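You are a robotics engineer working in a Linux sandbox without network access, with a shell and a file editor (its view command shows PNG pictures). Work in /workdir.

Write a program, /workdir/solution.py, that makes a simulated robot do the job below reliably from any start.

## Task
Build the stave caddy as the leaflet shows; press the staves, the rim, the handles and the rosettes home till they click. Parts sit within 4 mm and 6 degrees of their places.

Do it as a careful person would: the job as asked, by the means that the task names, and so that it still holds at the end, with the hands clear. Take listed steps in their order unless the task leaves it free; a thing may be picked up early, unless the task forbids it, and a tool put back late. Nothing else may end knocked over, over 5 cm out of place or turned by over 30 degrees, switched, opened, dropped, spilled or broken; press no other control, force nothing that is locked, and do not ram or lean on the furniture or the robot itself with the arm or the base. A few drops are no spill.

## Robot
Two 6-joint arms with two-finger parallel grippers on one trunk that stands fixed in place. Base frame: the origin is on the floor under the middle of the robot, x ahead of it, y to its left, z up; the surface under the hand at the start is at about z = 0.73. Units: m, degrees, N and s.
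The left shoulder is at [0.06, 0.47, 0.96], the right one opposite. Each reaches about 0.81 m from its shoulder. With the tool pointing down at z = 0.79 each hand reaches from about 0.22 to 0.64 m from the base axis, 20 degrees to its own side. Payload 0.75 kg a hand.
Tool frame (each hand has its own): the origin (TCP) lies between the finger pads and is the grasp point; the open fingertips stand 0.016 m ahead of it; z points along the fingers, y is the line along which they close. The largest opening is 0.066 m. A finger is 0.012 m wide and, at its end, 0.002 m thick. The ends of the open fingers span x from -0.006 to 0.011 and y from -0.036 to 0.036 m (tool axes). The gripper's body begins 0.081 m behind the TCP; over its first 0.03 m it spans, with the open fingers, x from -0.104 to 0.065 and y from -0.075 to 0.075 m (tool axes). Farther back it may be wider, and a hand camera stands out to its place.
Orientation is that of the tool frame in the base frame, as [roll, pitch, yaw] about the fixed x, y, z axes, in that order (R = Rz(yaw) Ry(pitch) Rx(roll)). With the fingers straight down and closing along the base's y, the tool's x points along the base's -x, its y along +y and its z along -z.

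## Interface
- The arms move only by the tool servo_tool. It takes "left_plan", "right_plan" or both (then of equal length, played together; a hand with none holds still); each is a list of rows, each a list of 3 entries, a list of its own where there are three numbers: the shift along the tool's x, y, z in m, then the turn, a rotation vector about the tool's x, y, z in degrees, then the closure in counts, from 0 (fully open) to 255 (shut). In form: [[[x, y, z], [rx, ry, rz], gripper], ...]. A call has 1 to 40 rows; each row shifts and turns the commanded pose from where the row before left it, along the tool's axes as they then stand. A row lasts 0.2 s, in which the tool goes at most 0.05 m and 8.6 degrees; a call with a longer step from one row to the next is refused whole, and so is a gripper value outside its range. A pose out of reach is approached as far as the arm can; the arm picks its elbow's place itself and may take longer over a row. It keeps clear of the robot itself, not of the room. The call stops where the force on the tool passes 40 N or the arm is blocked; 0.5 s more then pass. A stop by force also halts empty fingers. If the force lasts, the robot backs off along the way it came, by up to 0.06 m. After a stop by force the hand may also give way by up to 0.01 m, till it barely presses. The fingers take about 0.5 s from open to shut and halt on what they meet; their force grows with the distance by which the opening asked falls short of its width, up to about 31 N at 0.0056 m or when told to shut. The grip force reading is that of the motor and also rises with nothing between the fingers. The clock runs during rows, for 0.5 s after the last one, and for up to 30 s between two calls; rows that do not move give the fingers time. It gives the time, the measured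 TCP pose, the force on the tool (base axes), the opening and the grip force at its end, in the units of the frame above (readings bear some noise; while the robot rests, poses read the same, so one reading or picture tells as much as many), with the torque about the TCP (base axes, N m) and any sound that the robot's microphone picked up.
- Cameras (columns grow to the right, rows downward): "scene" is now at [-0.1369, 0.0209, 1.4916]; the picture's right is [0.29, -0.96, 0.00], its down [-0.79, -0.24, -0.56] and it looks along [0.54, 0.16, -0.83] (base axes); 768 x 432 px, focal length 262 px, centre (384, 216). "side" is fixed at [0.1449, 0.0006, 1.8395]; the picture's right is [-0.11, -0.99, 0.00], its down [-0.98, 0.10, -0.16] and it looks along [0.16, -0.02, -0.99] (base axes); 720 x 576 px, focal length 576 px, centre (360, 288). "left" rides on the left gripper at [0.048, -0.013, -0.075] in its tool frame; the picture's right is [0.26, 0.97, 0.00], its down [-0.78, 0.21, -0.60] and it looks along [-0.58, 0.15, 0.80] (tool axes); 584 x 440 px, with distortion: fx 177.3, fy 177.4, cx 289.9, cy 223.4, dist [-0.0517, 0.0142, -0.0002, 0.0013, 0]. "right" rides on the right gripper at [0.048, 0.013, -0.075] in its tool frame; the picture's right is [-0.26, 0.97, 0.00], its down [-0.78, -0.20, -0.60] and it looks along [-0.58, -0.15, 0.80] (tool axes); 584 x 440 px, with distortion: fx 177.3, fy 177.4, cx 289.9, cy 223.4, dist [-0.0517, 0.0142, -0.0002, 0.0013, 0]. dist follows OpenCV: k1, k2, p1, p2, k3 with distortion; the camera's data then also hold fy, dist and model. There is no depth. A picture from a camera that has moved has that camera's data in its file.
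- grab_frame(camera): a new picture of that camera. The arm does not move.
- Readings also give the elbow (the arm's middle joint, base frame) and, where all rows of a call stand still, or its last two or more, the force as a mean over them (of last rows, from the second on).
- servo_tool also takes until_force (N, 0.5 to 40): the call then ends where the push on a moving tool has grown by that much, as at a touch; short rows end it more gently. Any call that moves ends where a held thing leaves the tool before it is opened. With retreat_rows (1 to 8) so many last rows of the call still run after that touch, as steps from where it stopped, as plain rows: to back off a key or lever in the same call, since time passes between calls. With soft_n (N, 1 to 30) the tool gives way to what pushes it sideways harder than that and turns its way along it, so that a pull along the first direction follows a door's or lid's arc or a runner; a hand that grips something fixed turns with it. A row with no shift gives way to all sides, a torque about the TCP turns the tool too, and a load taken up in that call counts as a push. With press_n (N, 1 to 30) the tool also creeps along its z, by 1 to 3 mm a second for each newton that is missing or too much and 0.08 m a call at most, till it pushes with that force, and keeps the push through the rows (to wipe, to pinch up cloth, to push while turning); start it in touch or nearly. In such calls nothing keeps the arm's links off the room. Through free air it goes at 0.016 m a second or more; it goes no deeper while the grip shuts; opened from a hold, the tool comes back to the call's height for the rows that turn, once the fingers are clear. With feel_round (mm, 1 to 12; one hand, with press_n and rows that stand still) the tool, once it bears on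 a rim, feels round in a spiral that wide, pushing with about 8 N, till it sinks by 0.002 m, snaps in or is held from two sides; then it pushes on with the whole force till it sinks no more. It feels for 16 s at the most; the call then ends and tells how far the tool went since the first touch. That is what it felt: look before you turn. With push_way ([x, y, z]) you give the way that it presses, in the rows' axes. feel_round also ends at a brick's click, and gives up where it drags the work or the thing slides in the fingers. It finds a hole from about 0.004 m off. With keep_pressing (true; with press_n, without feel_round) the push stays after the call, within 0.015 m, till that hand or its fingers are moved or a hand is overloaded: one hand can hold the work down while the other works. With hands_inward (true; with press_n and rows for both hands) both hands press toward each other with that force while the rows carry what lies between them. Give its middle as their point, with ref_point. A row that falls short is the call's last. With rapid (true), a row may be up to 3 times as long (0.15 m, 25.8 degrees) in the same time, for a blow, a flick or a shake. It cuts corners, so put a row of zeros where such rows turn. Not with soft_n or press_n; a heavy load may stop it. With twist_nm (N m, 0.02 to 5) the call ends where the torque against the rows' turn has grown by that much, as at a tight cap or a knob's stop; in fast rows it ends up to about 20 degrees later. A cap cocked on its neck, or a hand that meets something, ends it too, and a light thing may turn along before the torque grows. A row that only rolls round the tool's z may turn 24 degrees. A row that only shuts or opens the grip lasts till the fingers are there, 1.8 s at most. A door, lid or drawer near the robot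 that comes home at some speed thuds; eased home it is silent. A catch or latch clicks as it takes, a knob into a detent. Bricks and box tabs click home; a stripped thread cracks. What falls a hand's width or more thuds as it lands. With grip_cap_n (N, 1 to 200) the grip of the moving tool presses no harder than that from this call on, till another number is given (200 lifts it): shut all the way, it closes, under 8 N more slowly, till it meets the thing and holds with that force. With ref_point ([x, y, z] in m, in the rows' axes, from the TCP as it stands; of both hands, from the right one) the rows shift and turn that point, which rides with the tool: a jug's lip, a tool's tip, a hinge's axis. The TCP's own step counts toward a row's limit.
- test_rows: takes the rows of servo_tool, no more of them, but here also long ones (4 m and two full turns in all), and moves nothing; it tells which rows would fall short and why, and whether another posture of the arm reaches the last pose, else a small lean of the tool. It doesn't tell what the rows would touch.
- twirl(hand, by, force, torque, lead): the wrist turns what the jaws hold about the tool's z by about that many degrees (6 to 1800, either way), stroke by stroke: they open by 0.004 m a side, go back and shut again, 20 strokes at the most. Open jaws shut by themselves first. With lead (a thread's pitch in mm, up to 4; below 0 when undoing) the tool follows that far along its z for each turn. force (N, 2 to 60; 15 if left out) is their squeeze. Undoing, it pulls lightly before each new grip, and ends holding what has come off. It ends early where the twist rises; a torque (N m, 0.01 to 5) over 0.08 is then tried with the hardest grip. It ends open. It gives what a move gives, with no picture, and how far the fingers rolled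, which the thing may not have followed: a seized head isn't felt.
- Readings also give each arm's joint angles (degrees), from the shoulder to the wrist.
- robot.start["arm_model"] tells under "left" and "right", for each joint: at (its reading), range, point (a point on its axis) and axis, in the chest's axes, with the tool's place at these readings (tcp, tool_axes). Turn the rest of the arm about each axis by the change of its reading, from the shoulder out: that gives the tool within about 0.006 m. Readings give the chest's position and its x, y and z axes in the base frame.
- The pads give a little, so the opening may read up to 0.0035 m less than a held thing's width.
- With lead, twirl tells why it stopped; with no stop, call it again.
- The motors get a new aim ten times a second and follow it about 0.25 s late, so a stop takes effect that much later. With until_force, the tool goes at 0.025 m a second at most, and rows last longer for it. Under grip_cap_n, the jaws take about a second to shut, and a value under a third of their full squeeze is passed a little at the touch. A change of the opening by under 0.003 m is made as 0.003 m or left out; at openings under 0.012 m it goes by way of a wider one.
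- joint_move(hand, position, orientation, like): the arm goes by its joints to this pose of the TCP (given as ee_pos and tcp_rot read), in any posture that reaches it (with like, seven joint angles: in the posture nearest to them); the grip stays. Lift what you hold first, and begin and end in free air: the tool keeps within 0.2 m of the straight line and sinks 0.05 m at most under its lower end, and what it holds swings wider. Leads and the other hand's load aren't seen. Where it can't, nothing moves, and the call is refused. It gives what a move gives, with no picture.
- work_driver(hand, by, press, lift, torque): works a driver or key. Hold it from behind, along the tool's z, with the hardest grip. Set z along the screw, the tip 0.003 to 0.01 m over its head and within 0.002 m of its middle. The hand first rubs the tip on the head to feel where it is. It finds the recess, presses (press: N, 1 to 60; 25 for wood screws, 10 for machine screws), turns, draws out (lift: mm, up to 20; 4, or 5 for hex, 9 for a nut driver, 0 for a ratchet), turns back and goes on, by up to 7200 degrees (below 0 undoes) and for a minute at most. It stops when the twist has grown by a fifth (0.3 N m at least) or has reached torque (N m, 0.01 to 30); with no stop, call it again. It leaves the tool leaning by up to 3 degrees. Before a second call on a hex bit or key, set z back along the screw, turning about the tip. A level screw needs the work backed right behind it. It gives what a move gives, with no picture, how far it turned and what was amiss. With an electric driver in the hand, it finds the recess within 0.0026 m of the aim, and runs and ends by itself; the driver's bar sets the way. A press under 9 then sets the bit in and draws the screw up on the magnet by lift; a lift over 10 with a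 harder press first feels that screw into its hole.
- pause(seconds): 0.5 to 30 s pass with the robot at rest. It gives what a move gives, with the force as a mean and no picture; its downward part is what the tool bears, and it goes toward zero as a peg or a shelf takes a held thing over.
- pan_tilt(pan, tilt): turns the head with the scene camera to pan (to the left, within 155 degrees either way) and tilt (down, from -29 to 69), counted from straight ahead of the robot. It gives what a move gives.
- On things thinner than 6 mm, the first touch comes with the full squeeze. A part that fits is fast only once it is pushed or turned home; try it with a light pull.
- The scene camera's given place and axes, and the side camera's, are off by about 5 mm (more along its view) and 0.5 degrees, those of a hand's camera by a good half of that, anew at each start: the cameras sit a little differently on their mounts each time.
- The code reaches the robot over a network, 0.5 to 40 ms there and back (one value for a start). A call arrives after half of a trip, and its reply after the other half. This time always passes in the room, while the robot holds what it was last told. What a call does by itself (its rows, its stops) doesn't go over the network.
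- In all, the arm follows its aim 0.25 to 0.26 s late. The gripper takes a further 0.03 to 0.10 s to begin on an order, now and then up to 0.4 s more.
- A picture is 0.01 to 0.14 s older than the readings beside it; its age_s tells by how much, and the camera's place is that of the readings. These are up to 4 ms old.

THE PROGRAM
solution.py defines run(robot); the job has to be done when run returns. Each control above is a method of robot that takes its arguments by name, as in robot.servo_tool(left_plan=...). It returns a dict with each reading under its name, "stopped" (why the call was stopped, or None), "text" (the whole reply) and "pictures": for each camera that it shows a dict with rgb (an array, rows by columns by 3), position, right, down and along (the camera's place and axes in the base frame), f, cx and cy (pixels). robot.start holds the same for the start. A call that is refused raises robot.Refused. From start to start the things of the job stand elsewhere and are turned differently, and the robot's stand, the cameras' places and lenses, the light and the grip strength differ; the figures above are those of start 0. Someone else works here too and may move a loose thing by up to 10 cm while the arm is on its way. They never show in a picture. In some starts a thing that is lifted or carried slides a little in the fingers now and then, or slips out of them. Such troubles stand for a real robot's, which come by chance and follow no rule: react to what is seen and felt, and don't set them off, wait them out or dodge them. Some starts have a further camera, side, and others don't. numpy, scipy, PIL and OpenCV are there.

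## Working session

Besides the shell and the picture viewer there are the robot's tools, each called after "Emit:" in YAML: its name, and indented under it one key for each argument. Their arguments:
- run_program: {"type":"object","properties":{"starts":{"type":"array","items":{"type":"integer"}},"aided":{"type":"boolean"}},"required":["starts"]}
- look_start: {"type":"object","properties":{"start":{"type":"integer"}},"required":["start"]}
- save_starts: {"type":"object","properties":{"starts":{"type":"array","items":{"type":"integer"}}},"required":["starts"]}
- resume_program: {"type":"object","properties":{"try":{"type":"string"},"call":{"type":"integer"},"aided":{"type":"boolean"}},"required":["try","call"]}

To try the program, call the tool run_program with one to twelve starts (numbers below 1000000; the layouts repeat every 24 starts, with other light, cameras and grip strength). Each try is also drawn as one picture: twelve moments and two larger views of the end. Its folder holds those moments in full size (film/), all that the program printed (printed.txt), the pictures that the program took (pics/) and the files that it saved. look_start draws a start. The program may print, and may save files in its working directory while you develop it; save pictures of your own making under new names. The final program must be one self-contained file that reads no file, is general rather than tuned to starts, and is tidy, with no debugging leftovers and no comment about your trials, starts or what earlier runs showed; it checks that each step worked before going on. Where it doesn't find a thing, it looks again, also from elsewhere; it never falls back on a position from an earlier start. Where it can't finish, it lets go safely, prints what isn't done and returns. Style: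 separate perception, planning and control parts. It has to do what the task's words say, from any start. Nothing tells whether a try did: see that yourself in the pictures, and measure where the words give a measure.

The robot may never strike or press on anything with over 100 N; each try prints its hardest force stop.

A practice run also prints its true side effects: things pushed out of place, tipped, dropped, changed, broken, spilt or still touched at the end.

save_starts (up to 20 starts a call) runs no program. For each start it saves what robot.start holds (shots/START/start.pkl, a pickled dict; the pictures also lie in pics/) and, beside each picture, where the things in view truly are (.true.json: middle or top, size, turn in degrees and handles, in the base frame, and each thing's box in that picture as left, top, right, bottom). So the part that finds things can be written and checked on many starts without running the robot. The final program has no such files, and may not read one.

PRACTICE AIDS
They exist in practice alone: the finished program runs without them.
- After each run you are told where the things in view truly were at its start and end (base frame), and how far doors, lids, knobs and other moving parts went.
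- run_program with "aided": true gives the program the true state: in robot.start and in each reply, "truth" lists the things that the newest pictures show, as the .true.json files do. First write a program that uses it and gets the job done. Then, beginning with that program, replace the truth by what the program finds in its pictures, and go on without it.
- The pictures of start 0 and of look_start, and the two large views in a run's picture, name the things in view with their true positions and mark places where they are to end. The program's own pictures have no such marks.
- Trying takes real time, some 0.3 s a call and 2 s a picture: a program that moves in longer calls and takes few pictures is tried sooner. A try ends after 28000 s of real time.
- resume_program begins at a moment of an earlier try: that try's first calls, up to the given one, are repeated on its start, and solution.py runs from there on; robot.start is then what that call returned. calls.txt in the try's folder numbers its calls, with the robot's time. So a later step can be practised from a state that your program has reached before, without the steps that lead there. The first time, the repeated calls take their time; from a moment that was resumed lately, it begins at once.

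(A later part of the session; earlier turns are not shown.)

View /workdir/v/a.png

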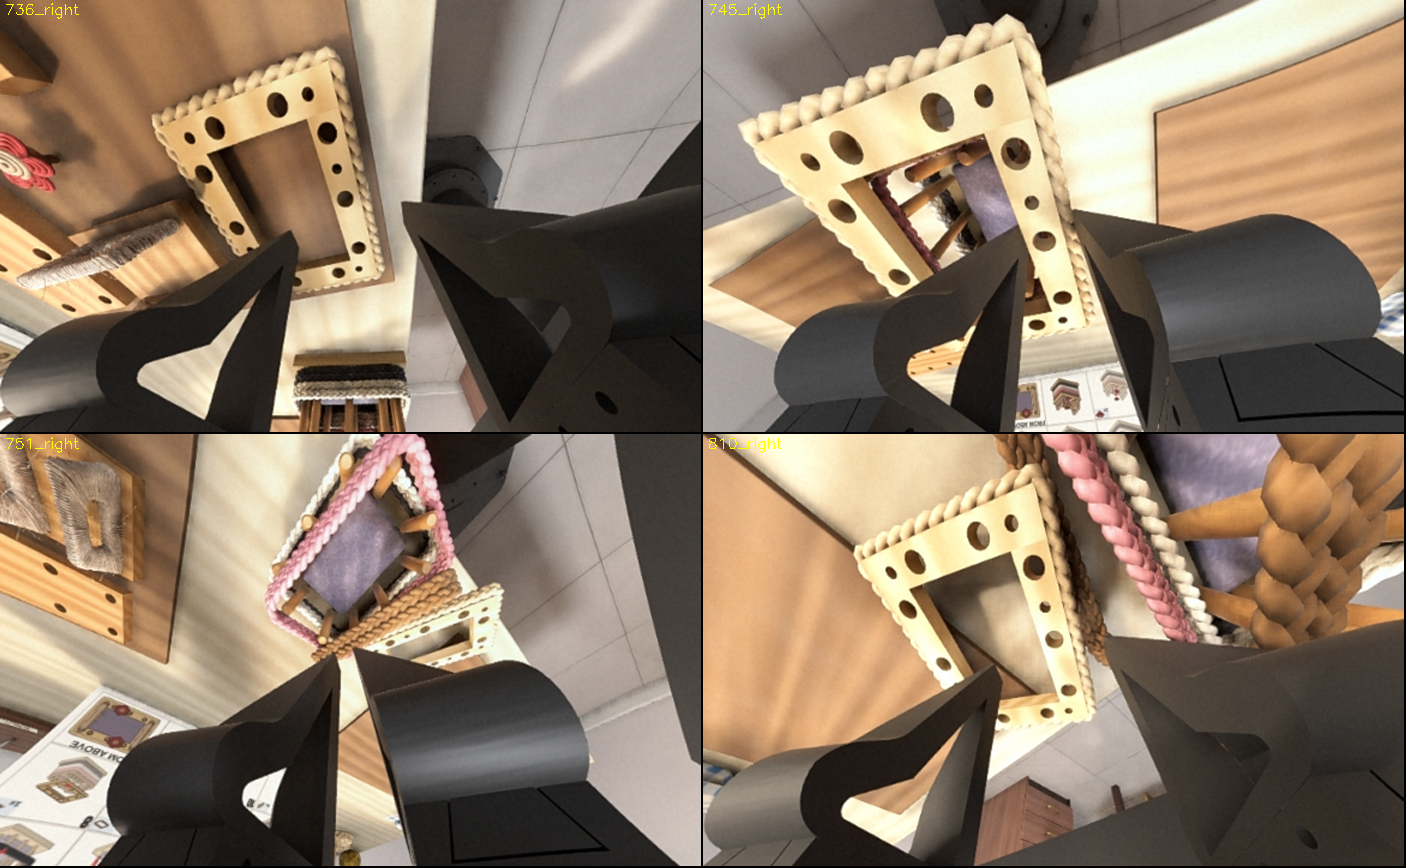

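```bash
cd /workdir/dev; wc -l src/*; cat src/00_head* src/05_kit* src/50_control*
```

```text
  120 src/00_head.py
   44 src/05_kit.py
   80 src/10_robot.py
  179 src/20_view.py
  105 src/30_holes.py
   39 src/35_calib.py
  196 src/40_edges.py
   23 src/41_table.py
   92 src/42_staves.py
   66 src/43_pad.py
   96 src/44_bands.py
   22 src/46_rim.py
   21 src/48_caddy.py
  202 src/50_control.py
  192 src/60_plan.py
  205 src/70_job.py
  328 src/80_steps.py
   59 src/82_top.py
 2069 total
"""Builds the stave caddy: pad, ten staves, four bands, rim, two handles and two rosettes.

Sections: geometry, kit and robot data, perception, control, planning, the job.
Lengths are in metres, angles in degrees, poses are 4 x 4 matrices in the base frame.
"""
import copy
import functools
import itertools

import cv2
import numpy as np
from scipy import ndimage
from scipy.optimize import least_squares
from scipy.spatial.transform import Rotation

MM = 0.001
UP = np.array([0.0, 0.0, 1.0])


def note(*words):
    pass


class Trouble(Exception):
    """A step has not worked out."""


# ======================================================================================
# Geometry
# ======================================================================================

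def spin(axis, angle):
    """Rotation matrix about the x (0), y (1) or z (2) axis."""
    c, s = np.cos(np.radians(angle)), np.sin(np.radians(angle))
    i, j = (axis + 1) % 3, (axis + 2) % 3
    m = np.eye(3)
    m[i, i], m[i, j], m[j, i], m[j, j] = c, -s, s, c
    return m


def from_rotvec(vector):
    return cv2.Rodrigues(np.radians(np.asarray(vector, float)))[0]


def to_rotvec(matrix):
    return Rotation.from_matrix(matrix).as_rotvec(degrees=True)


def turn_onto(a, b):
    """The shortest rotation that takes one direction to another."""
    axis = np.cross(a, b)
    return from_rotvec(unit(axis) * np.degrees(np.arctan2(np.linalg.norm(axis), np.dot(a, b))))


def pose(position=(0, 0, 0), rotation=np.eye(3)):
    m = np.eye(4)
    m[:3, :3], m[:3, 3] = rotation, position
    return m


def flat_pose(x, y, z, yaw):
    return pose((x, y, z), spin(2, yaw))


def inverse(m):
    return pose(-m[:3, :3].T @ m[:3, 3], m[:3, :3].T)


def apply(m, points):
    return np.asarray(points, float) @ m[:3, :3].T + m[:3, 3]


def shifted(m, shift):
    return pose(m[:3, 3] + shift, m[:3, :3])


def nudged(m, change):
    """The pose shifted (mm) along and turned about its own axes."""
    return m @ pose(np.asarray(change[:3]) * MM, from_rotvec(change[3:]))


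def blend(a, b, share):
    turn = from_rotvec(share * to_rotvec(a[:3, :3].T @ b[:3, :3]))
    return pose(a[:3, 3] + share * (b[:3, 3] - a[:3, 3]), a[:3, :3] @ turn)


def gap(a, b):
    """Distance and angle between two poses."""
    return np.linalg.norm(a[:3, 3] - b[:3, 3]), np.linalg.norm(to_rotvec(a[:3, :3].T @ b[:3, :3]))


def unit(v):
    v = np.asarray(v, float)
    return v / np.maximum(np.linalg.norm(v, axis=-1, keepdims=True), 1e-12)


def bearing(v):
    return np.degrees(np.arctan2(v[1], v[0]))


def heading(angle):
    return spin(2, angle)[:, 0]


def yaw_of(m):
    return bearing(m[:3, 0])


def tilt_of(m):
    return np.degrees(np.arccos(np.clip(m[2, 2], -1, 1)))


def wrap(angle, period=360.0):
    return (angle + period / 2) % period - period / 2


def hand_down(yaw, lean=0.0, lean_to=None):
    """Tool rotation with the camera facing along yaw and the fingers leaning towards lean_to."""
    across = heading((yaw if lean_to is None else lean_to) - 90)
    return from_rotvec(lean * across) @ spin(2, yaw) @ np.diag([-1.0, 1.0, -1.0])


# ======================================================================================
# The kit, as the leaflet shows it
# ======================================================================================

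def rectangle(x, y, z=0.0):
    return np.array([(x, y, z), (-x, y, z), (-x, -y, z), (x, -y, z)], float) * MM


def cuboid(x, y, low, high, middle=(0, 0)):
    return np.vstack([rectangle(x, y, low), rectangle(x, y, high)]) + np.array([*middle, 0]) * MM


def frame(x, y, inner_x, inner_y, height):
    """The corners of a frame's four bars."""
    return [bar for side in (-1, 1) for bar in (cuboid(x, (y - inner_y) / 2, 0, height, (0, side * (y + inner_y) / 2)),
                                                cuboid((x - inner_x) / 2, y, 0, height, (side * (x + inner_x) / 2, 0)))]


TABLE, TRAY = 0.730, 0.738
BASE_HALF, BASE_TOP = (68 * MM, 52 * MM), 0.748
STAVE_HOLES = np.vstack([rectangle(36, 38), rectangle(54, 18), rectangle(0, 38)[::2]])
HOLE_RADIUS, HOLE_DEPTH = 4.65 * MM, 12 * MM
PAD_HALF, PAD_THICKNESS, PAD_ROUNDING = (46 * MM, 29 * MM), 14 * MM, 2.5 * MM
PAD_BODY = cuboid(46, 29, 0, 13)
STAVE_LENGTH, STAVE_RADIUS, STAVE_END_RADIUS, STAVE_TAPER = 96 * MM, 4.5 * MM, 3 * MM, 3 * MM
STAVE_TOP = BASE_TOP - HOLE_DEPTH + STAVE_LENGTH
STAVE_BODY = cuboid(7, 7, -2, 96)
# The bands from the lowest up, each with its look: the logarithms of red / green, blue / green and green.
BANDS = {"black": (0.1, 0.0, 4.2), "cream": (0.06, -0.08, 5.4), "pink": (0.37, 0.0, 5.05), "brown": (0.31, -0.35, 4.95)}
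BAND_HALF, BAND_CORNER, BAND_WALL, BAND_HEIGHT = (64 * MM, 48 * MM), 12 * MM, 7 * MM, 18 * MM
BAND_BODY = frame(68, 52, 60, 44, 18)
HANDLE_HOLES = rectangle(54, 34)
ROSETTE_HOLES = rectangle(18, 38)[1::2]
RIM_HOLES = np.vstack([STAVE_HOLES, HANDLE_HOLES, ROSETTE_HOLES])
RIM_THICKNESS, RIM_WINDOW = 12 * MM, (44.5 * MM, 29.5 * MM)
RIM_BODY = [bar - RIM_THICKNESS * UP for bar in frame(68, 52, 44, 29, 12)]
ROSETTE_RADIUS, ROSETTE_FACE = 15 * MM, 18 * MM

# The right tray's fixed racks, in the frame of the stave rack.
RACK_PLACES = np.array([(x, y, 0) for x in (-22.5, 22.5) for y in (100, 50, 0, -50, -100)]) * MM
HANDLE_RACK, ROSETTE_RACK = flat_pose(-0.103, 0.082, 0, 0), flat_pose(-0.114, -0.0675, 0, 0)
RACK_HEIGHT = 20 * MM

# ======================================================================================
# Control
# ======================================================================================

STIFFNESS = np.array([43.0, 265.0, 227.0, 10.4, 37.0, 10.4])
# How far each joint's aim lies beyond the joint while it turns down (first row) or up;
# for the shoulder, per metre of reach.
TRAILS = np.array([[-0.27, -4.0, -0.8, -0.15, -0.3, -0.25], [0.27, -1.1, 0.0, 0.15, -0.05, 0.25]])
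OPEN = 66 * MM


def closure_for(width):
    return int(round(np.clip(255 * (1 - width / OPEN), 0, 255)))


class Arm:
    """Drives one arm to true poses, allowing for the sag and the friction of its soft joints."""

    def __init__(self, robot, name):
        self.robot, self.name, self.chain = robot, name, Chain(name)
        self.closure, self.clicks = 0, 0
        self.load, self.load_bodies = np.eye(4), []
        self.take(robot.start)
        self.assume(self.joints)
        self.trails, self.run_up = TRAILS.copy(), np.zeros(6)

    def take(self, reply):
        rotation = Rotation.from_euler("xyz", reply[self.name + "_tcp_rot"], degrees=True).as_matrix()
        self.joints = self.chain.solve(pose(reply[self.name + "_ee_pos"], rotation))
        self.width = reply[self.name + "_width"]
        self.force = np.array(reply[self.name + "_wrist_force"], float)
        self.reply = reply
        self.clicks += sum(str(reply.get("heard")).count(sound) for sound in ("snap", "click"))

    def assume(self, aim):
        """Takes it that the robot's command stands at these joint aims."""
        self.aim, self.command = np.array(aim), self.chain.forward(aim)
        self.goal, self.trail = self.joints.copy(), aim - self.joints
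        self.strain, self.side_push = np.zeros(6), np.zeros(3)

    @property
    def tool(self):
        return self.chain.true_pose(self.joints)

    @property
    def target(self):
        return self.chain.true_pose(self.goal)

    @property
    def holds(self):
        """Whether something keeps the fingers apart."""
        return self.width > OPEN * (1 - self.closure / 255) + 2.5 * MM

    def at(self, point):
        """Where a point of the tool is."""
        return apply(self.tool, point)

    def loading(self, q):
        """Scale of each joint's trail: the shoulder's grows with the reach."""
        wrist = self.chain.links(q)[1][4]
        return np.array([1, np.linalg.norm((wrist - self.chain.shoulder)[:2]), 1, 1, 1, 1])

    def jump(self, tool):
        """Goes to a pose by the joints, after which the robot's aim is known exactly."""
        q = self.chain.joints_for(tool)
        aim = self.chain.forward(q)
        angles = Rotation.from_matrix(aim[:3, :3]).as_euler("xyz", degrees=True)
        self.take(self.robot.joint_move(hand=self.name, position=aim[:3, 3].tolist(), orientation=angles.tolist(),
                                        like=np.insert(q, 2, 0.0).tolist()))
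        self.assume(q)

    def rows_to(self, aim, eased):
        """Rows that take the robot's command to these joint aims; eased rows slow down towards the end."""
        start, end = self.command, self.chain.forward(aim)
        distance, angle = gap(start, end)
        count = int(max(distance / 0.047, angle / 8.2)) + 1
        shares = list(np.arange(1, count + 1) / count)
        while eased and (1 - ([0] + shares)[-2]) * (distance + angle * 2 * MM) > 1.5 * MM:
            shares.insert(-1, (1 + ([0] + shares)[-2]) / 2)
        rows = []
        for share in shares:
            step = inverse(self.command) @ blend(start, end, share)
            shift, turn = np.round(step[:3, 3], 4), np.round(to_rotvec(step[:3, :3]), 2)
            rows.append([shift.tolist(), turn.tolist(), self.closure])
            self.command = self.command @ pose(shift, from_rotvec(turn))
        self.aim = np.array(aim)
        return rows

    def send(self, aims, rest=1, **options):
        """Plays these joint aims as rows and waits for some rows more."""
        rows = [row for k, aim in enumerate(aims) for row in self.rows_to(aim, k == len(aims) - 1)]
        rows += [[[0, 0, 0], [0, 0, 0], self.closure]] * rest
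        for first in range(0, len(rows), 40):
            self.take(self.robot.servo_tool(**{self.name + "_plan": rows[first:first + 40]}, **options))
            if self.reply["stopped"]:
                self.assume(self.joints + self.trail)
                raise Trouble("the %s arm was stopped: %s" % (self.name, self.reply["stopped"]))
            if "out of reach" in self.reply["text"]:
                self.assume(self.joints + self.trail)
                raise Trouble("the %s arm fell short" % self.name)

    def aims_along(self, waypoints, stride):
        """Joint aims for straight lines through the waypoints, each ahead of its joint by the trail."""
        aims, start = [], self.target
        self.run_up = np.zeros(6)
        for end in waypoints:
            distance, angle = gap(start, end)
            count = int(max(distance / stride, angle / 7.5)) + 1
            for k in range(count):
                q = self.chain.joints_for(blend(start, end, (k + 1) / count))
                step = q - self.goal
                self.run_up = np.where(step * self.run_up > 0, self.run_up + step, step)
                wanted = np.where(step > 0, self.trails[1], self.trails[0]) * self.loading(q)
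                self.trail = self.trail + (wanted - self.trail) * np.clip(np.abs(self.run_up) / 0.05 - 0.5, 0, 1)
                self.goal = q
                aims.append(q + self.trail)
            start = end
        return aims

    def move(self, *waypoints, stride=0.04, rest=1, free=True):
        """Moves through the waypoints; in free air, learns the trails from where it has got to."""
        self.send(self.aims_along(waypoints, stride), rest)
        if free:
            self.goal, self.trail = self.joints.copy(), self.aim - self.joints
            surprise = np.clip(self.trail / self.loading(self.goal) - self.trails, -1, 1)
            self.trails += 0.35 * surprise * [self.run_up < -0.07, self.run_up > 0.07]

    def travel(self, tool, height, width=None):
        """Rises to a height, crosses over without winding up the wrist, and comes down to a pose."""
        start, end = (shifted(m, max(height - m[2, 3], 0) * UP) for m in (self.target, tool))
        first, last = self.chain.solve(start), self.chain.solve(end)
        count = int(np.abs(last - first).max() / 20) + 1
        over = [pose(blend(start, end, share)[:3, 3], self.chain.forward(first + share * (last - first))[:3, :3])
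                for share in np.arange(1, count) / count]
        if width is not None:
            if gap(start, self.target)[0] > MM:
                self.move(start, rest=0, free=False)
            self.closure = closure_for(width)
        self.move(start, *over, end, tool)

    def settle(self, tool, point=(0, 0, 0), within=0.7 * MM, tries=5):
        """Moves until a point of the tool is where this pose puts it."""
        for _ in range(tries):
            distance = np.linalg.norm(self.at(point) - apply(tool, point))
            if distance < within and gap(self.tool, tool)[1] < 0.7:
                break
            self.move(tool, stride=0.01)

    def grip(self, width, newtons=200):
        self.closure = closure_for(width)
        self.send([], rest=4 if newtons > 30 else 10, grip_cap_n=newtons)

    def bear(self, tool, point, newtons, stride=0.008):
        """Takes a point of the tool to a place, at whatever height it bears, and pushes it down there.

        The aims are strained beyond the joints so that the push is straight; what the point then
        misses sideways is made up for in the next push.
        """
        place = apply(tool, point)
        aims = np.array(self.aims_along([shifted(tool, UP * (self.at(point) - place))], stride))
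        aims = np.vstack([aims, aims[-1]])
        levers = self.chain.levers(self.goal + self.chain.offsets, place)
        strain = np.degrees(levers @ (self.side_push - newtons * UP) / STIFFNESS)
        strains, self.strain = np.linspace(self.strain, strain, len(aims) + 1)[1:], strain
        self.send(aims + strains)
        miss = (place - self.at(point)) * [1, 1, 0]
        self.side_push += 0.6 * np.linalg.solve(levers.T / STIFFNESS @ levers, miss) * [1, 1, 0]
        self.side_push = np.clip(self.side_push, -6, 6)

    def relax(self):
        """Stops pushing and stays where it is."""
        aim = self.joints + self.trails.mean(0) * self.loading(self.joints)
        self.send(np.linspace(self.aim, aim, 3)[1:])
        self.assume(aim)

    def press(self, tool, point, most, give):
        """Pushes down at a pose, harder and harder, until a click; returns whether one came.

        It ends without one at the most force, or when the point has sunk by more than give.
        """
        clicks, lowest = self.clicks, self.at(point)[2] - give
        for newtons in np.arange(4, most + 13, 3):
            self.bear(tool, point, newtons)
            note("press", newtons, (self.at(point) - apply(tool, point)) / MM, self.force, self.clicks - clicks)
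            if self.clicks > clicks or self.force[2] > most or self.at(point)[2] < lowest:
                break
        self.relax()
        return self.clicks > clicks

    def rise(self, height, stride=0.012):
        self.move(shifted(self.target, height * UP), stride=stride, free=False)

    def past_load(self, view):
        """The view without what the held part hides."""
        return view.behind([apply(self.tool @ self.load, body) for body in self.load_bodies if self.holds])

    def look(self):
        picture = self.robot.grab_frame(camera=self.name)["pictures"][self.name]
        view = View(picture, self.tool @ self.chain.mount(), self.joints.copy(), self.width)
        mask_fingers(view, self.chain.mount())
        return view
```

```bash
cd /workdir/dev; cat src/80_steps* src/82_top*
```

```text
# ======================================================================================
# The job: its steps
# ======================================================================================

CARRY_HEIGHT = 0.945
TCP = np.zeros(3)
TRIES = 6


class Job(Scout):
    def persist(self, arm, take, put, sits):
        """Takes a part and puts it in its place, again and again until it sits there."""
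        for self.tries in range(TRIES):
            try:
                if not arm.holds:
                    take(arm)
                put(arm)
            except Trouble as trouble:
                note("TROUBLE", trouble)
                self.back_off(arm)
            if not arm.holds and sits(arm):
                return
        raise Trouble("it does not come to sit right")

    def back_off(self, arm):
        """Takes the hand straight up, with empty fingers a little apart."""
        arm.relax()
        if not arm.holds:
            arm.grip(min(arm.width + 8 * MM, OPEN))
        arm.rise(max(CARRY_HEIGHT - arm.target[2, 3], 0), stride=0.02)

    def feel_in(self, arm, tool, point):
        """Lowers the load into its hole from a pose at the mouth; where it will not go, tries round about."""
        mouth = apply(tool, point)
        outward = unit((mouth - arm.chain.shoulder) * [1, 1, 0])
        for ahead, aside in [(0, 0), (-2, 0), (2, 0), (0, 2), (0, -2), (-4, 0), (4, 0)]:
            aim = shifted(tool, (ahead * outward + aside * np.cross(UP, outward)) * MM)
            arm.settle(shifted(aim, 3 * MM * UP), point, within=0.6 * MM)
            before = arm.at(point) - apply(aim, point)
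            arm.move(shifted(aim, -6 * MM * UP), stride=0.003, free=False)
            note("try", ahead, aside, before / MM, (arm.at(point) - mouth) / MM, arm.force)
            if arm.at(point)[2] < mouth[2] - 4 * MM:
                return aim
        raise Trouble("it does not find its hole")

    def tap_home(self, arm, point, place, blocks, give):
        """Sets the shut fingertips on a point, draws it over its place and presses.

        Returns whether it clicked, and whether it bore the fingertips to the end.
        """
        tool, tip = tapping_pose(arm.chain, point, blocks)
        arm.travel(shifted(tool, 6 * MM * UP), max(tool[2, 3] + 0.02, arm.target[2, 3]), 0)
        arm.settle(shifted(tool, 4 * MM * UP), tip, within=MM)
        arm.move(shifted(tool, -3 * MM * UP), stride=0.003, free=False)
        arm.bear(tool, tip, 5)
        clicked = arm.press(shifted(tool, place - point), tip, 31, give)
        bore = arm.at(tip)[2] > point[2] - give
        arm.rise(0.025)
        return clicked, bore

    # The base

    def centre_base(self):
        """Hauls the base to where both arms reach it well."""
        arm = self.left
        self.park(self.right)
        spot, far = work_spot(*sight_room([view for _, view in self.table_views], self.places["base"]), self.places["base"])
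        note("spot", spot[:2, 3], far[:2, 3])
        for _ in range(8):
            self.seek_caddy(arm)
            base = self.places["base"]
            turn = wrap(yaw_of(spot) - yaw_of(base), 180)
            way, detour = (np.linalg.norm((end - base)[:2, 3]) for end in (spot, far))
            note("base", base[:2, 3], yaw_of(base))
            if way < 0.015 and abs(turn) < 18:
                break
            end, way = (far, detour) if abs(turn) > 20 + way / 0.0015 and way < detour else (spot, way)
            limit = 10 + way / 0.0015
            try:
                self.haul(arm, base, flat_pose(*end[:3, 3], yaw_of(base) + np.clip(turn, -limit, limit)))
            except Trouble as trouble:
                note("TROUBLE", trouble)
            arm.relax()
            arm.rise(0.04)
            arm.closure = 0
        self.park(arm)

    def haul(self, arm, start, end):
        grip, width, easy = plan_haul(arm.chain, start, end)
        note("haul", width, easy, tilt_of(grip))
        corner = lowest_corner(30)
        arm.travel(shifted(start @ grip, 6 * MM * UP), 0.85, width)
        arm.settle(shifted(start @ grip, 6 * MM * UP), corner, within=1.2 * MM)
        arm.move(shifted(start @ grip, -3 * MM * UP), stride=0.004, free=False)
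        arm.bear(start @ grip, corner, 8)
        depth = arm.at(corner)[2]
        note("depth", (depth - BASE_TOP) / MM)
        if depth < BASE_TOP - 0.011:
            raise Trouble("the fingertips have missed the base")
        distance, angle = gap(start, end)
        count = int(max(distance / 0.018, angle / 8)) + 1
        for share in np.r_[np.arange(1, count + 1) / count, 1]:
            arm.bear(blend(start, end, share) @ grip, corner, 8)
            self.places["base"] = levelled(arm.tool @ inverse(grip), BASE_TOP)
            if arm.at(corner)[2] > depth + 3.5 * MM:
                raise Trouble("the fingertips have come out of the holes")

    # The pad

    def lay_pad(self):
        self.seek_caddy(self.right)
        self.persist(self.right, self.take_pad, self.put_pad, self.pad_sits)

    def take_pad(self, arm):
        pad = self.seek_pad()
        blocks = self.tray_blocks() + [Block(self.places["rim"], BASE_HALF, self.places["rim"][2, 3])]
        easy, grip, pad, _ = best_transfer(arm.chain, pad_grips(), OPEN, (either_way(pad), blocks, 0.06),
                                           (either_way(self.places["base"]), [], 0.06))
        note("pad grip", pad[:3, 3] / MM, easy, 180 - tilt_of(grip), grip[:3, 3] / MM)
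        arm.travel(shifted(pad @ grip, 0.045 * UP), SAFE_HEIGHT, OPEN)
        pads = find_pads(arm.look(), pad[:2, 3], 0.08, pad[2, 3])
        if not pads or gap(turned_like(pads[0], pad), pad)[0] > 0.015:
            raise Trouble("the pad is no longer where it was")
        pad = turned_like(pads[0], pad)
        arm.move(shifted(pad @ grip, 0.018 * UP))
        arm.settle(shifted(pad @ grip, 0.018 * UP))
        arm.move(pad @ grip, stride=0.008)
        held = inverse(pad) @ arm.tool
        arm.grip(0.052)
        note("pad width", arm.width, (held - grip)[:3, 3] / MM)
        if not arm.holds:
            raise Trouble("the pad is not in the fingers")
        arm.load, arm.load_bodies = inverse(shifted(grip, (held - grip)[:3, 3] * [1, 0, 1])), [PAD_BODY]
        arm.rise(0.02)

    def put_pad(self, arm):
        base = self.places["base"]
        self.seek_caddy(arm, SAFE_HEIGHT + 0.015)
        if gap(base, self.places["base"])[0] > 6 * MM:
            base = self.places["base"]
        tool = easiest(arm.chain, [place @ inverse(arm.load) for place in either_way(base)], arm.width)
        arm.travel(shifted(tool, 5 * MM * UP), BASE_TOP + 0.06)
        arm.settle(shifted(tool, 5 * MM * UP))
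        arm.move(shifted(tool, -0.5 * MM * UP), stride=0.003, free=False)
        arm.grip(OPEN)
        arm.rise(0.03)

    def pad_sits(self, arm):
        view, base = self.seek_caddy(arm), self.places["base"]
        for pad in find_pads(view, base[:2, 3], 0.15, BASE_TOP)[:1]:
            self.places["pad"] = pad
            distance, angle = gap(turned_like(pad, base), base)
            note("pad on base", distance / MM, angle)
            return max(distance / MM, angle) < 1.4 + 0.4 * self.tries
        return False

    # The staves

    def set_staves(self):
        arm = self.right
        while not self.standing.all():
            holes = apply(self.places["base"], STAVE_HOLES)
            self.hole = np.where(self.standing, 0, np.linalg.norm(holes - arm.chain.shoulder, axis=1)).argmax()
            self.clicked = False
            self.persist(arm, self.take_stave, self.put_stave, self.stave_sits)
            checkpoint(self, "stave")

    def stave_top(self):
        return apply(self.places["base"], STAVE_HOLES[self.hole] + (STAVE_TOP - BASE_TOP) * UP)

    def take_stave(self, arm):
        if not self.racked.any():
            raise Trouble("no stave is left")
        slot = np.flatnonzero(self.racked)[0]
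        foot = apply(self.places["rack"], RACK_PLACES[slot])
        blocks = self.tray_blocks(without=slot)
        easy, (pick, _) = stave_grip(arm.chain, [(foot + STAVE_LENGTH * UP, 0.026, blocks, 0.11),
                                                 (self.stave_top(), 0.02, self.stave_blocks(), 0.11)])
        note("stave", slot, "hole", self.hole, easy, 180 - tilt_of(pick))
        arm.travel(shifted(pick, 0.035 * UP), SAFE_HEIGHT, 0.04)
        seen, top, backing = sight_standing_stave(arm.look(), foot)
        note("racked", (seen - foot) / MM, backing)
        if backing < 0.5:
            self.racked[slot] = False
            raise Trouble("a stave is missing from the rack")
        self.places["rack"] = shifted(self.places["rack"], seen - foot)
        pick = shifted(pick, seen - foot)
        arm.closure = closure_for(0.026)
        arm.move(pick, stride=0.012)
        arm.settle(pick, within=1.2 * MM)
        arm.grip(0)
        if not arm.holds:
            raise Trouble("the stave is not in the fingers")
        self.racked[slot] = False
        arm.load, arm.load_bodies = inverse(arm.tool) @ pose(seen), [STAVE_BODY]
        arm.rise(0.025)

    def put_stave(self, arm):
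        rotation = holding_pose(arm.chain, self.stave_top(), arm.load, self.stave_blocks())[:3, :3]

        def upright(foot):
            return grip_at(foot, turn_onto(rotation @ arm.load[:3, 2], UP) @ rotation, arm.load[:3, 3])

        arm.travel(upright(apply(self.places["base"], (0, 0, 0.1))), CARRY_HEIGHT)
        if not self.spot_caddy(arm.past_load(arm.look())):
            self.seek_caddy(arm, CARRY_HEIGHT)
            raise Trouble("the base is no longer where it was")
        arm.travel(upright(apply(self.places["base"], (0, 0, 0.028))), arm.target[2, 3])
        view = arm.look()
        stave, backing = sight_held_stave(view, arm.tool, arm.tool @ arm.load)
        note("held", (stave - arm.tool @ arm.load)[:3, 3] / MM, tilt_of(stave), backing)
        if backing < 0.5:
            raise Trouble("the stave is not to be seen in the fingers")
        arm.load = inverse(arm.tool) @ stave
        if not self.spot_caddy(arm.past_load(view)):
            raise Trouble("the base is no longer where it was")
        hole, foot = apply(self.places["base"], STAVE_HOLES[self.hole]), arm.load[:3, 3]
        arm.move(upright(hole + 0.028 * UP), upright(hole + 0.004 * UP))
        self.feel_in(arm, upright(hole), foot)
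        clicks = arm.clicks
        arm.move(upright(hole - HOLE_DEPTH * UP), stride=0.003, free=False)
        self.clicked = arm.clicks > clicks or arm.press(upright(hole), TCP, 14, 6 * MM)
        arm.grip(0.02)
        arm.rise(0.035)

    def stave_sits(self, arm):
        """Whether a stave stands in the hole; one that has not clicked yet is pressed home."""
        firm = 0
        for _ in range(TRIES):
            if self.clicked or firm == 2:
                self.standing[self.hole] = True
                return True
            arm.closure = 0
            view = self.seek_caddy(arm)
            if self.marks[self.hole] > 0.85:
                return False
            _, top, backing = sight_loose_stave(view, self.stave_top() - (STAVE_LENGTH - MM) * UP)
            note("in hole?", (top - self.stave_top()) / MM, backing, self.marks[self.hole])
            self.clicked, bore = self.tap_home(arm, top, self.stave_top(), self.stave_blocks(), 6 * MM)
            firm += bore
            note("tapped", self.clicked, bore)
        raise Trouble("a stave cannot be pressed home")

    # The bands

    def slip_on_bands(self):
        self.park(self.right)
        while self.layers < len(BANDS):
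            self.colour = list(BANDS)[self.layers]
            self.persist(self.left, self.take_band, self.put_band, self.band_sits)
            self.layers += 1
            checkpoint(self, "band")
        self.park(self.left)

    def band_places(self, depth):
        """The poses of a band whose underside is so far below the staves' tops."""
        return either_way(levelled(self.places["base"], STAVE_TOP - depth))

    def take_band(self, arm):
        band = self.seek_band(self.colour)
        easy, grip, band, _ = best_transfer(arm.chain, band_grips(), 0.022, (either_way(band), self.band_blocks(), 0.1),
                                            (self.band_places(0.006), self.stave_blocks(), 0.04))
        note("band grip", band[:3, 3] / MM, tilt_of(band), easy, 180 - tilt_of(grip), grip[:3, 3] / MM)
        arm.travel(shifted(band @ grip, 0.07 * UP), SAFE_HEIGHT, 0.04)
        seen, backing = fit_band([arm.look().shrunk(2)], band, (6, 6, 2, 0.3, 0.3, 3))
        note("band again", (seen - band)[:3, 3] / MM, backing)
        if backing < 0.4:
            raise Trouble("the band is no longer where it was")
        self.close_on(arm, seen, grip, 0.022, 0.016, BAND_BODY, 4)
        arm.rise(0.03)

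    def close_on(self, arm, part, grip, width, depth, bodies, newtons=200):
        """Comes down on a part by this depth, with the fingers so far apart, and grips it."""
        tool = part @ grip
        arm.closure = closure_for(width)
        arm.move(shifted(tool, depth * UP), stride=0.02)
        arm.settle(shifted(tool, depth * UP), within=1.2 * MM, tries=3)
        arm.move(tool, stride=0.008)
        miss = apply(inverse(tool), arm.at(TCP))
        arm.grip(0, newtons)
        note("closed", arm.width, miss / MM)
        if not arm.holds:
            raise Trouble("it is not in the fingers")
        arm.load, arm.load_bodies = inverse(grip @ pose(miss * [1, 0, 1])), bodies

    def hover(self, arm, places):
        """Holds the load at the easiest of these poses and takes a picture."""
        tool = easiest(arm.chain, [place @ inverse(arm.load) for place in places], arm.width, lift=0.02)
        height = max(tool[2, 3] + 0.01, arm.target[2, 3])
        arm.travel(tool, height)
        return arm.look()

    def confirm_caddy(self, arm, view):
        if not self.spot_caddy(view):
            self.seek_caddy(arm, CARRY_HEIGHT)
            raise Trouble("the base is no longer where it was")

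    def put_band(self, arm):
        """A grip squashes a band. So its gripped wall is set on the staves and the fingers are only loosened:
        the band springs back, tips level in them, and can be drawn over the staves."""
        view = self.hover(arm, self.band_places(-0.022))
        load, squashed, backing = sight_held_band(view, arm.tool, arm.load)
        if backing < 0.35:
            raise Trouble("the band is not to be seen in the fingers")
        self.confirm_caddy(arm, view.behind([apply(arm.tool @ squashed, bar) for bar in BAND_BODY]))
        band = min(self.band_places(0), key=lambda place: gap(place, arm.tool @ load)[1])

        def wall_at(out, up):
            return band @ pose((0, out, up), spin(0, -12)) @ pose((0, -BAND_HALF[1], 0)) @ inverse(load)

        arm.move(wall_at(0.039, 0.005))
        arm.settle(wall_at(0.039, 0.004), within=0.8 * MM)
        arm.move(wall_at(0.039, 0), stride=0.004, free=False)
        arm.grip(arm.width + 3.2 * MM)
        arm.move(wall_at(0.0475, 0), wall_at(0.0475, -0.004), stride=0.003, free=False)
        arm.grip(0.015)
        arm.rise(0.05)

    def band_sits(self, arm):
        arm.closure = 0
        view = self.seek_caddy(arm, 0.9)
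        place = levelled(self.places["base"], self.layer_height())
        band, backing = fit_band([view], place, (2, 2, 5, 3, 3, 2))
        colour, share = band_colour(view, band)
        note("band on", (band - place)[:3, 3] / MM, tilt_of(band), backing, colour, share)
        return backing > 0.45 and colour == self.colour and share > 0.55 and gap(band, place)[0] < 6 * MM and tilt_of(band) < 5

    # The rim

    def fit_on_rim(self):
        self.clicked = False
        self.persist(self.right, self.take_rim, self.put_rim, self.rim_sits)

    def rim_places(self, above):
        return either_way(levelled(self.places["base"], STAVE_TOP + above))

    def take_rim(self, arm):
        rim = self.seek_rim()
        easy, grip, rim, _ = best_transfer(arm.chain, rim_grips(), 0.04, (either_way(rim), self.tray_blocks(), 0.1),
                                           (self.rim_places(0), [], 0.05))
        note("rim grip", rim[:3, 3] / MM, easy, 180 - tilt_of(grip), grip[:3, 3] / MM)
        arm.travel(shifted(rim @ grip, 0.05 * UP), SAFE_HEIGHT, 0.05)
        seen, backing = fit_rim(arm.look(), rim, (6, 6, 3, 1, 1, 3))
        note("rim again", (seen - rim)[:3, 3] / MM, tilt_of(seen), backing)
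        if backing < 0.5:
            raise Trouble("the rim is no longer where it was")
        self.close_on(arm, seen, grip, 0.04, 0.014, RIM_BODY)
        arm.rise(0.03)

    def put_rim(self, arm):
        aside = np.sign(inverse(arm.load)[:2, 3] + inverse(arm.load)[:2, 0] * 0.02) * 0.015
        view = self.hover(arm, [place @ pose((*aside, 0)) for place in self.rim_places(0.05)])
        load, backing = fit_load(view, arm.tool, arm.load, rim_outline)
        if backing < 0.5:
            raise Trouble("the rim is not to be seen in the fingers")
        arm.load = load
        self.confirm_caddy(arm, arm.past_load(view))
        tool = min(self.rim_places(RIM_THICKNESS), key=lambda place: gap(place, arm.tool @ load)[1]) @ inverse(load)
        arm.move(shifted(tool, 0.012 * UP), shifted(tool, 0.005 * UP))
        show(arm, "over")
        tool = self.feel_in(arm, tool, load[:3, 3])
        clicks = arm.clicks
        arm.move(shifted(tool, -RIM_THICKNESS * UP), stride=0.003, free=False)
        show(arm, "in")
        self.clicked = arm.clicks > clicks or arm.press(tool, TCP, 14, 6 * MM)
        show(arm, "pressed")
        arm.grip(0.036)
        arm.rise(0.035)

    def rim_sits(self, arm):
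        view = self.look_at(arm, self.places["base"][:3, 3] + 0.08 * UP, 0.17)
        seat = self.rim_places(0)[0]
        rim, backing = fit_rim(view, seat, (3, 3, 4, 2, 2, 2))
        note("rim on", (rim - seat)[:3, 3] / MM, tilt_of(rim), backing, self.clicked)
        if not self.clicked:
            tools = [(grip_at(seat[:3, 3], seat[:3, :3] @ hand_down(yaw, lean), lowest_corner(lean)), lean)
                     for yaw in (0, 180) for lean in range(-24, 41, 8)]
            tool, lean = max(tools, key=lambda t: ease(arm.chain, t[0], OPEN, lift=0.03) - abs(t[1]) / 100)
            arm.travel(shifted(tool, 8 * MM * UP), SAFE_HEIGHT, OPEN)
            arm.settle(shifted(tool, 6 * MM * UP), lowest_corner(lean), within=MM)
            arm.move(shifted(tool, -2 * MM * UP), stride=0.003, free=False)
            self.clicked = arm.press(tool, lowest_corner(lean), 31, 8 * MM)
            show(arm, "both")
            arm.rise(0.03)
        return self.clicked
```

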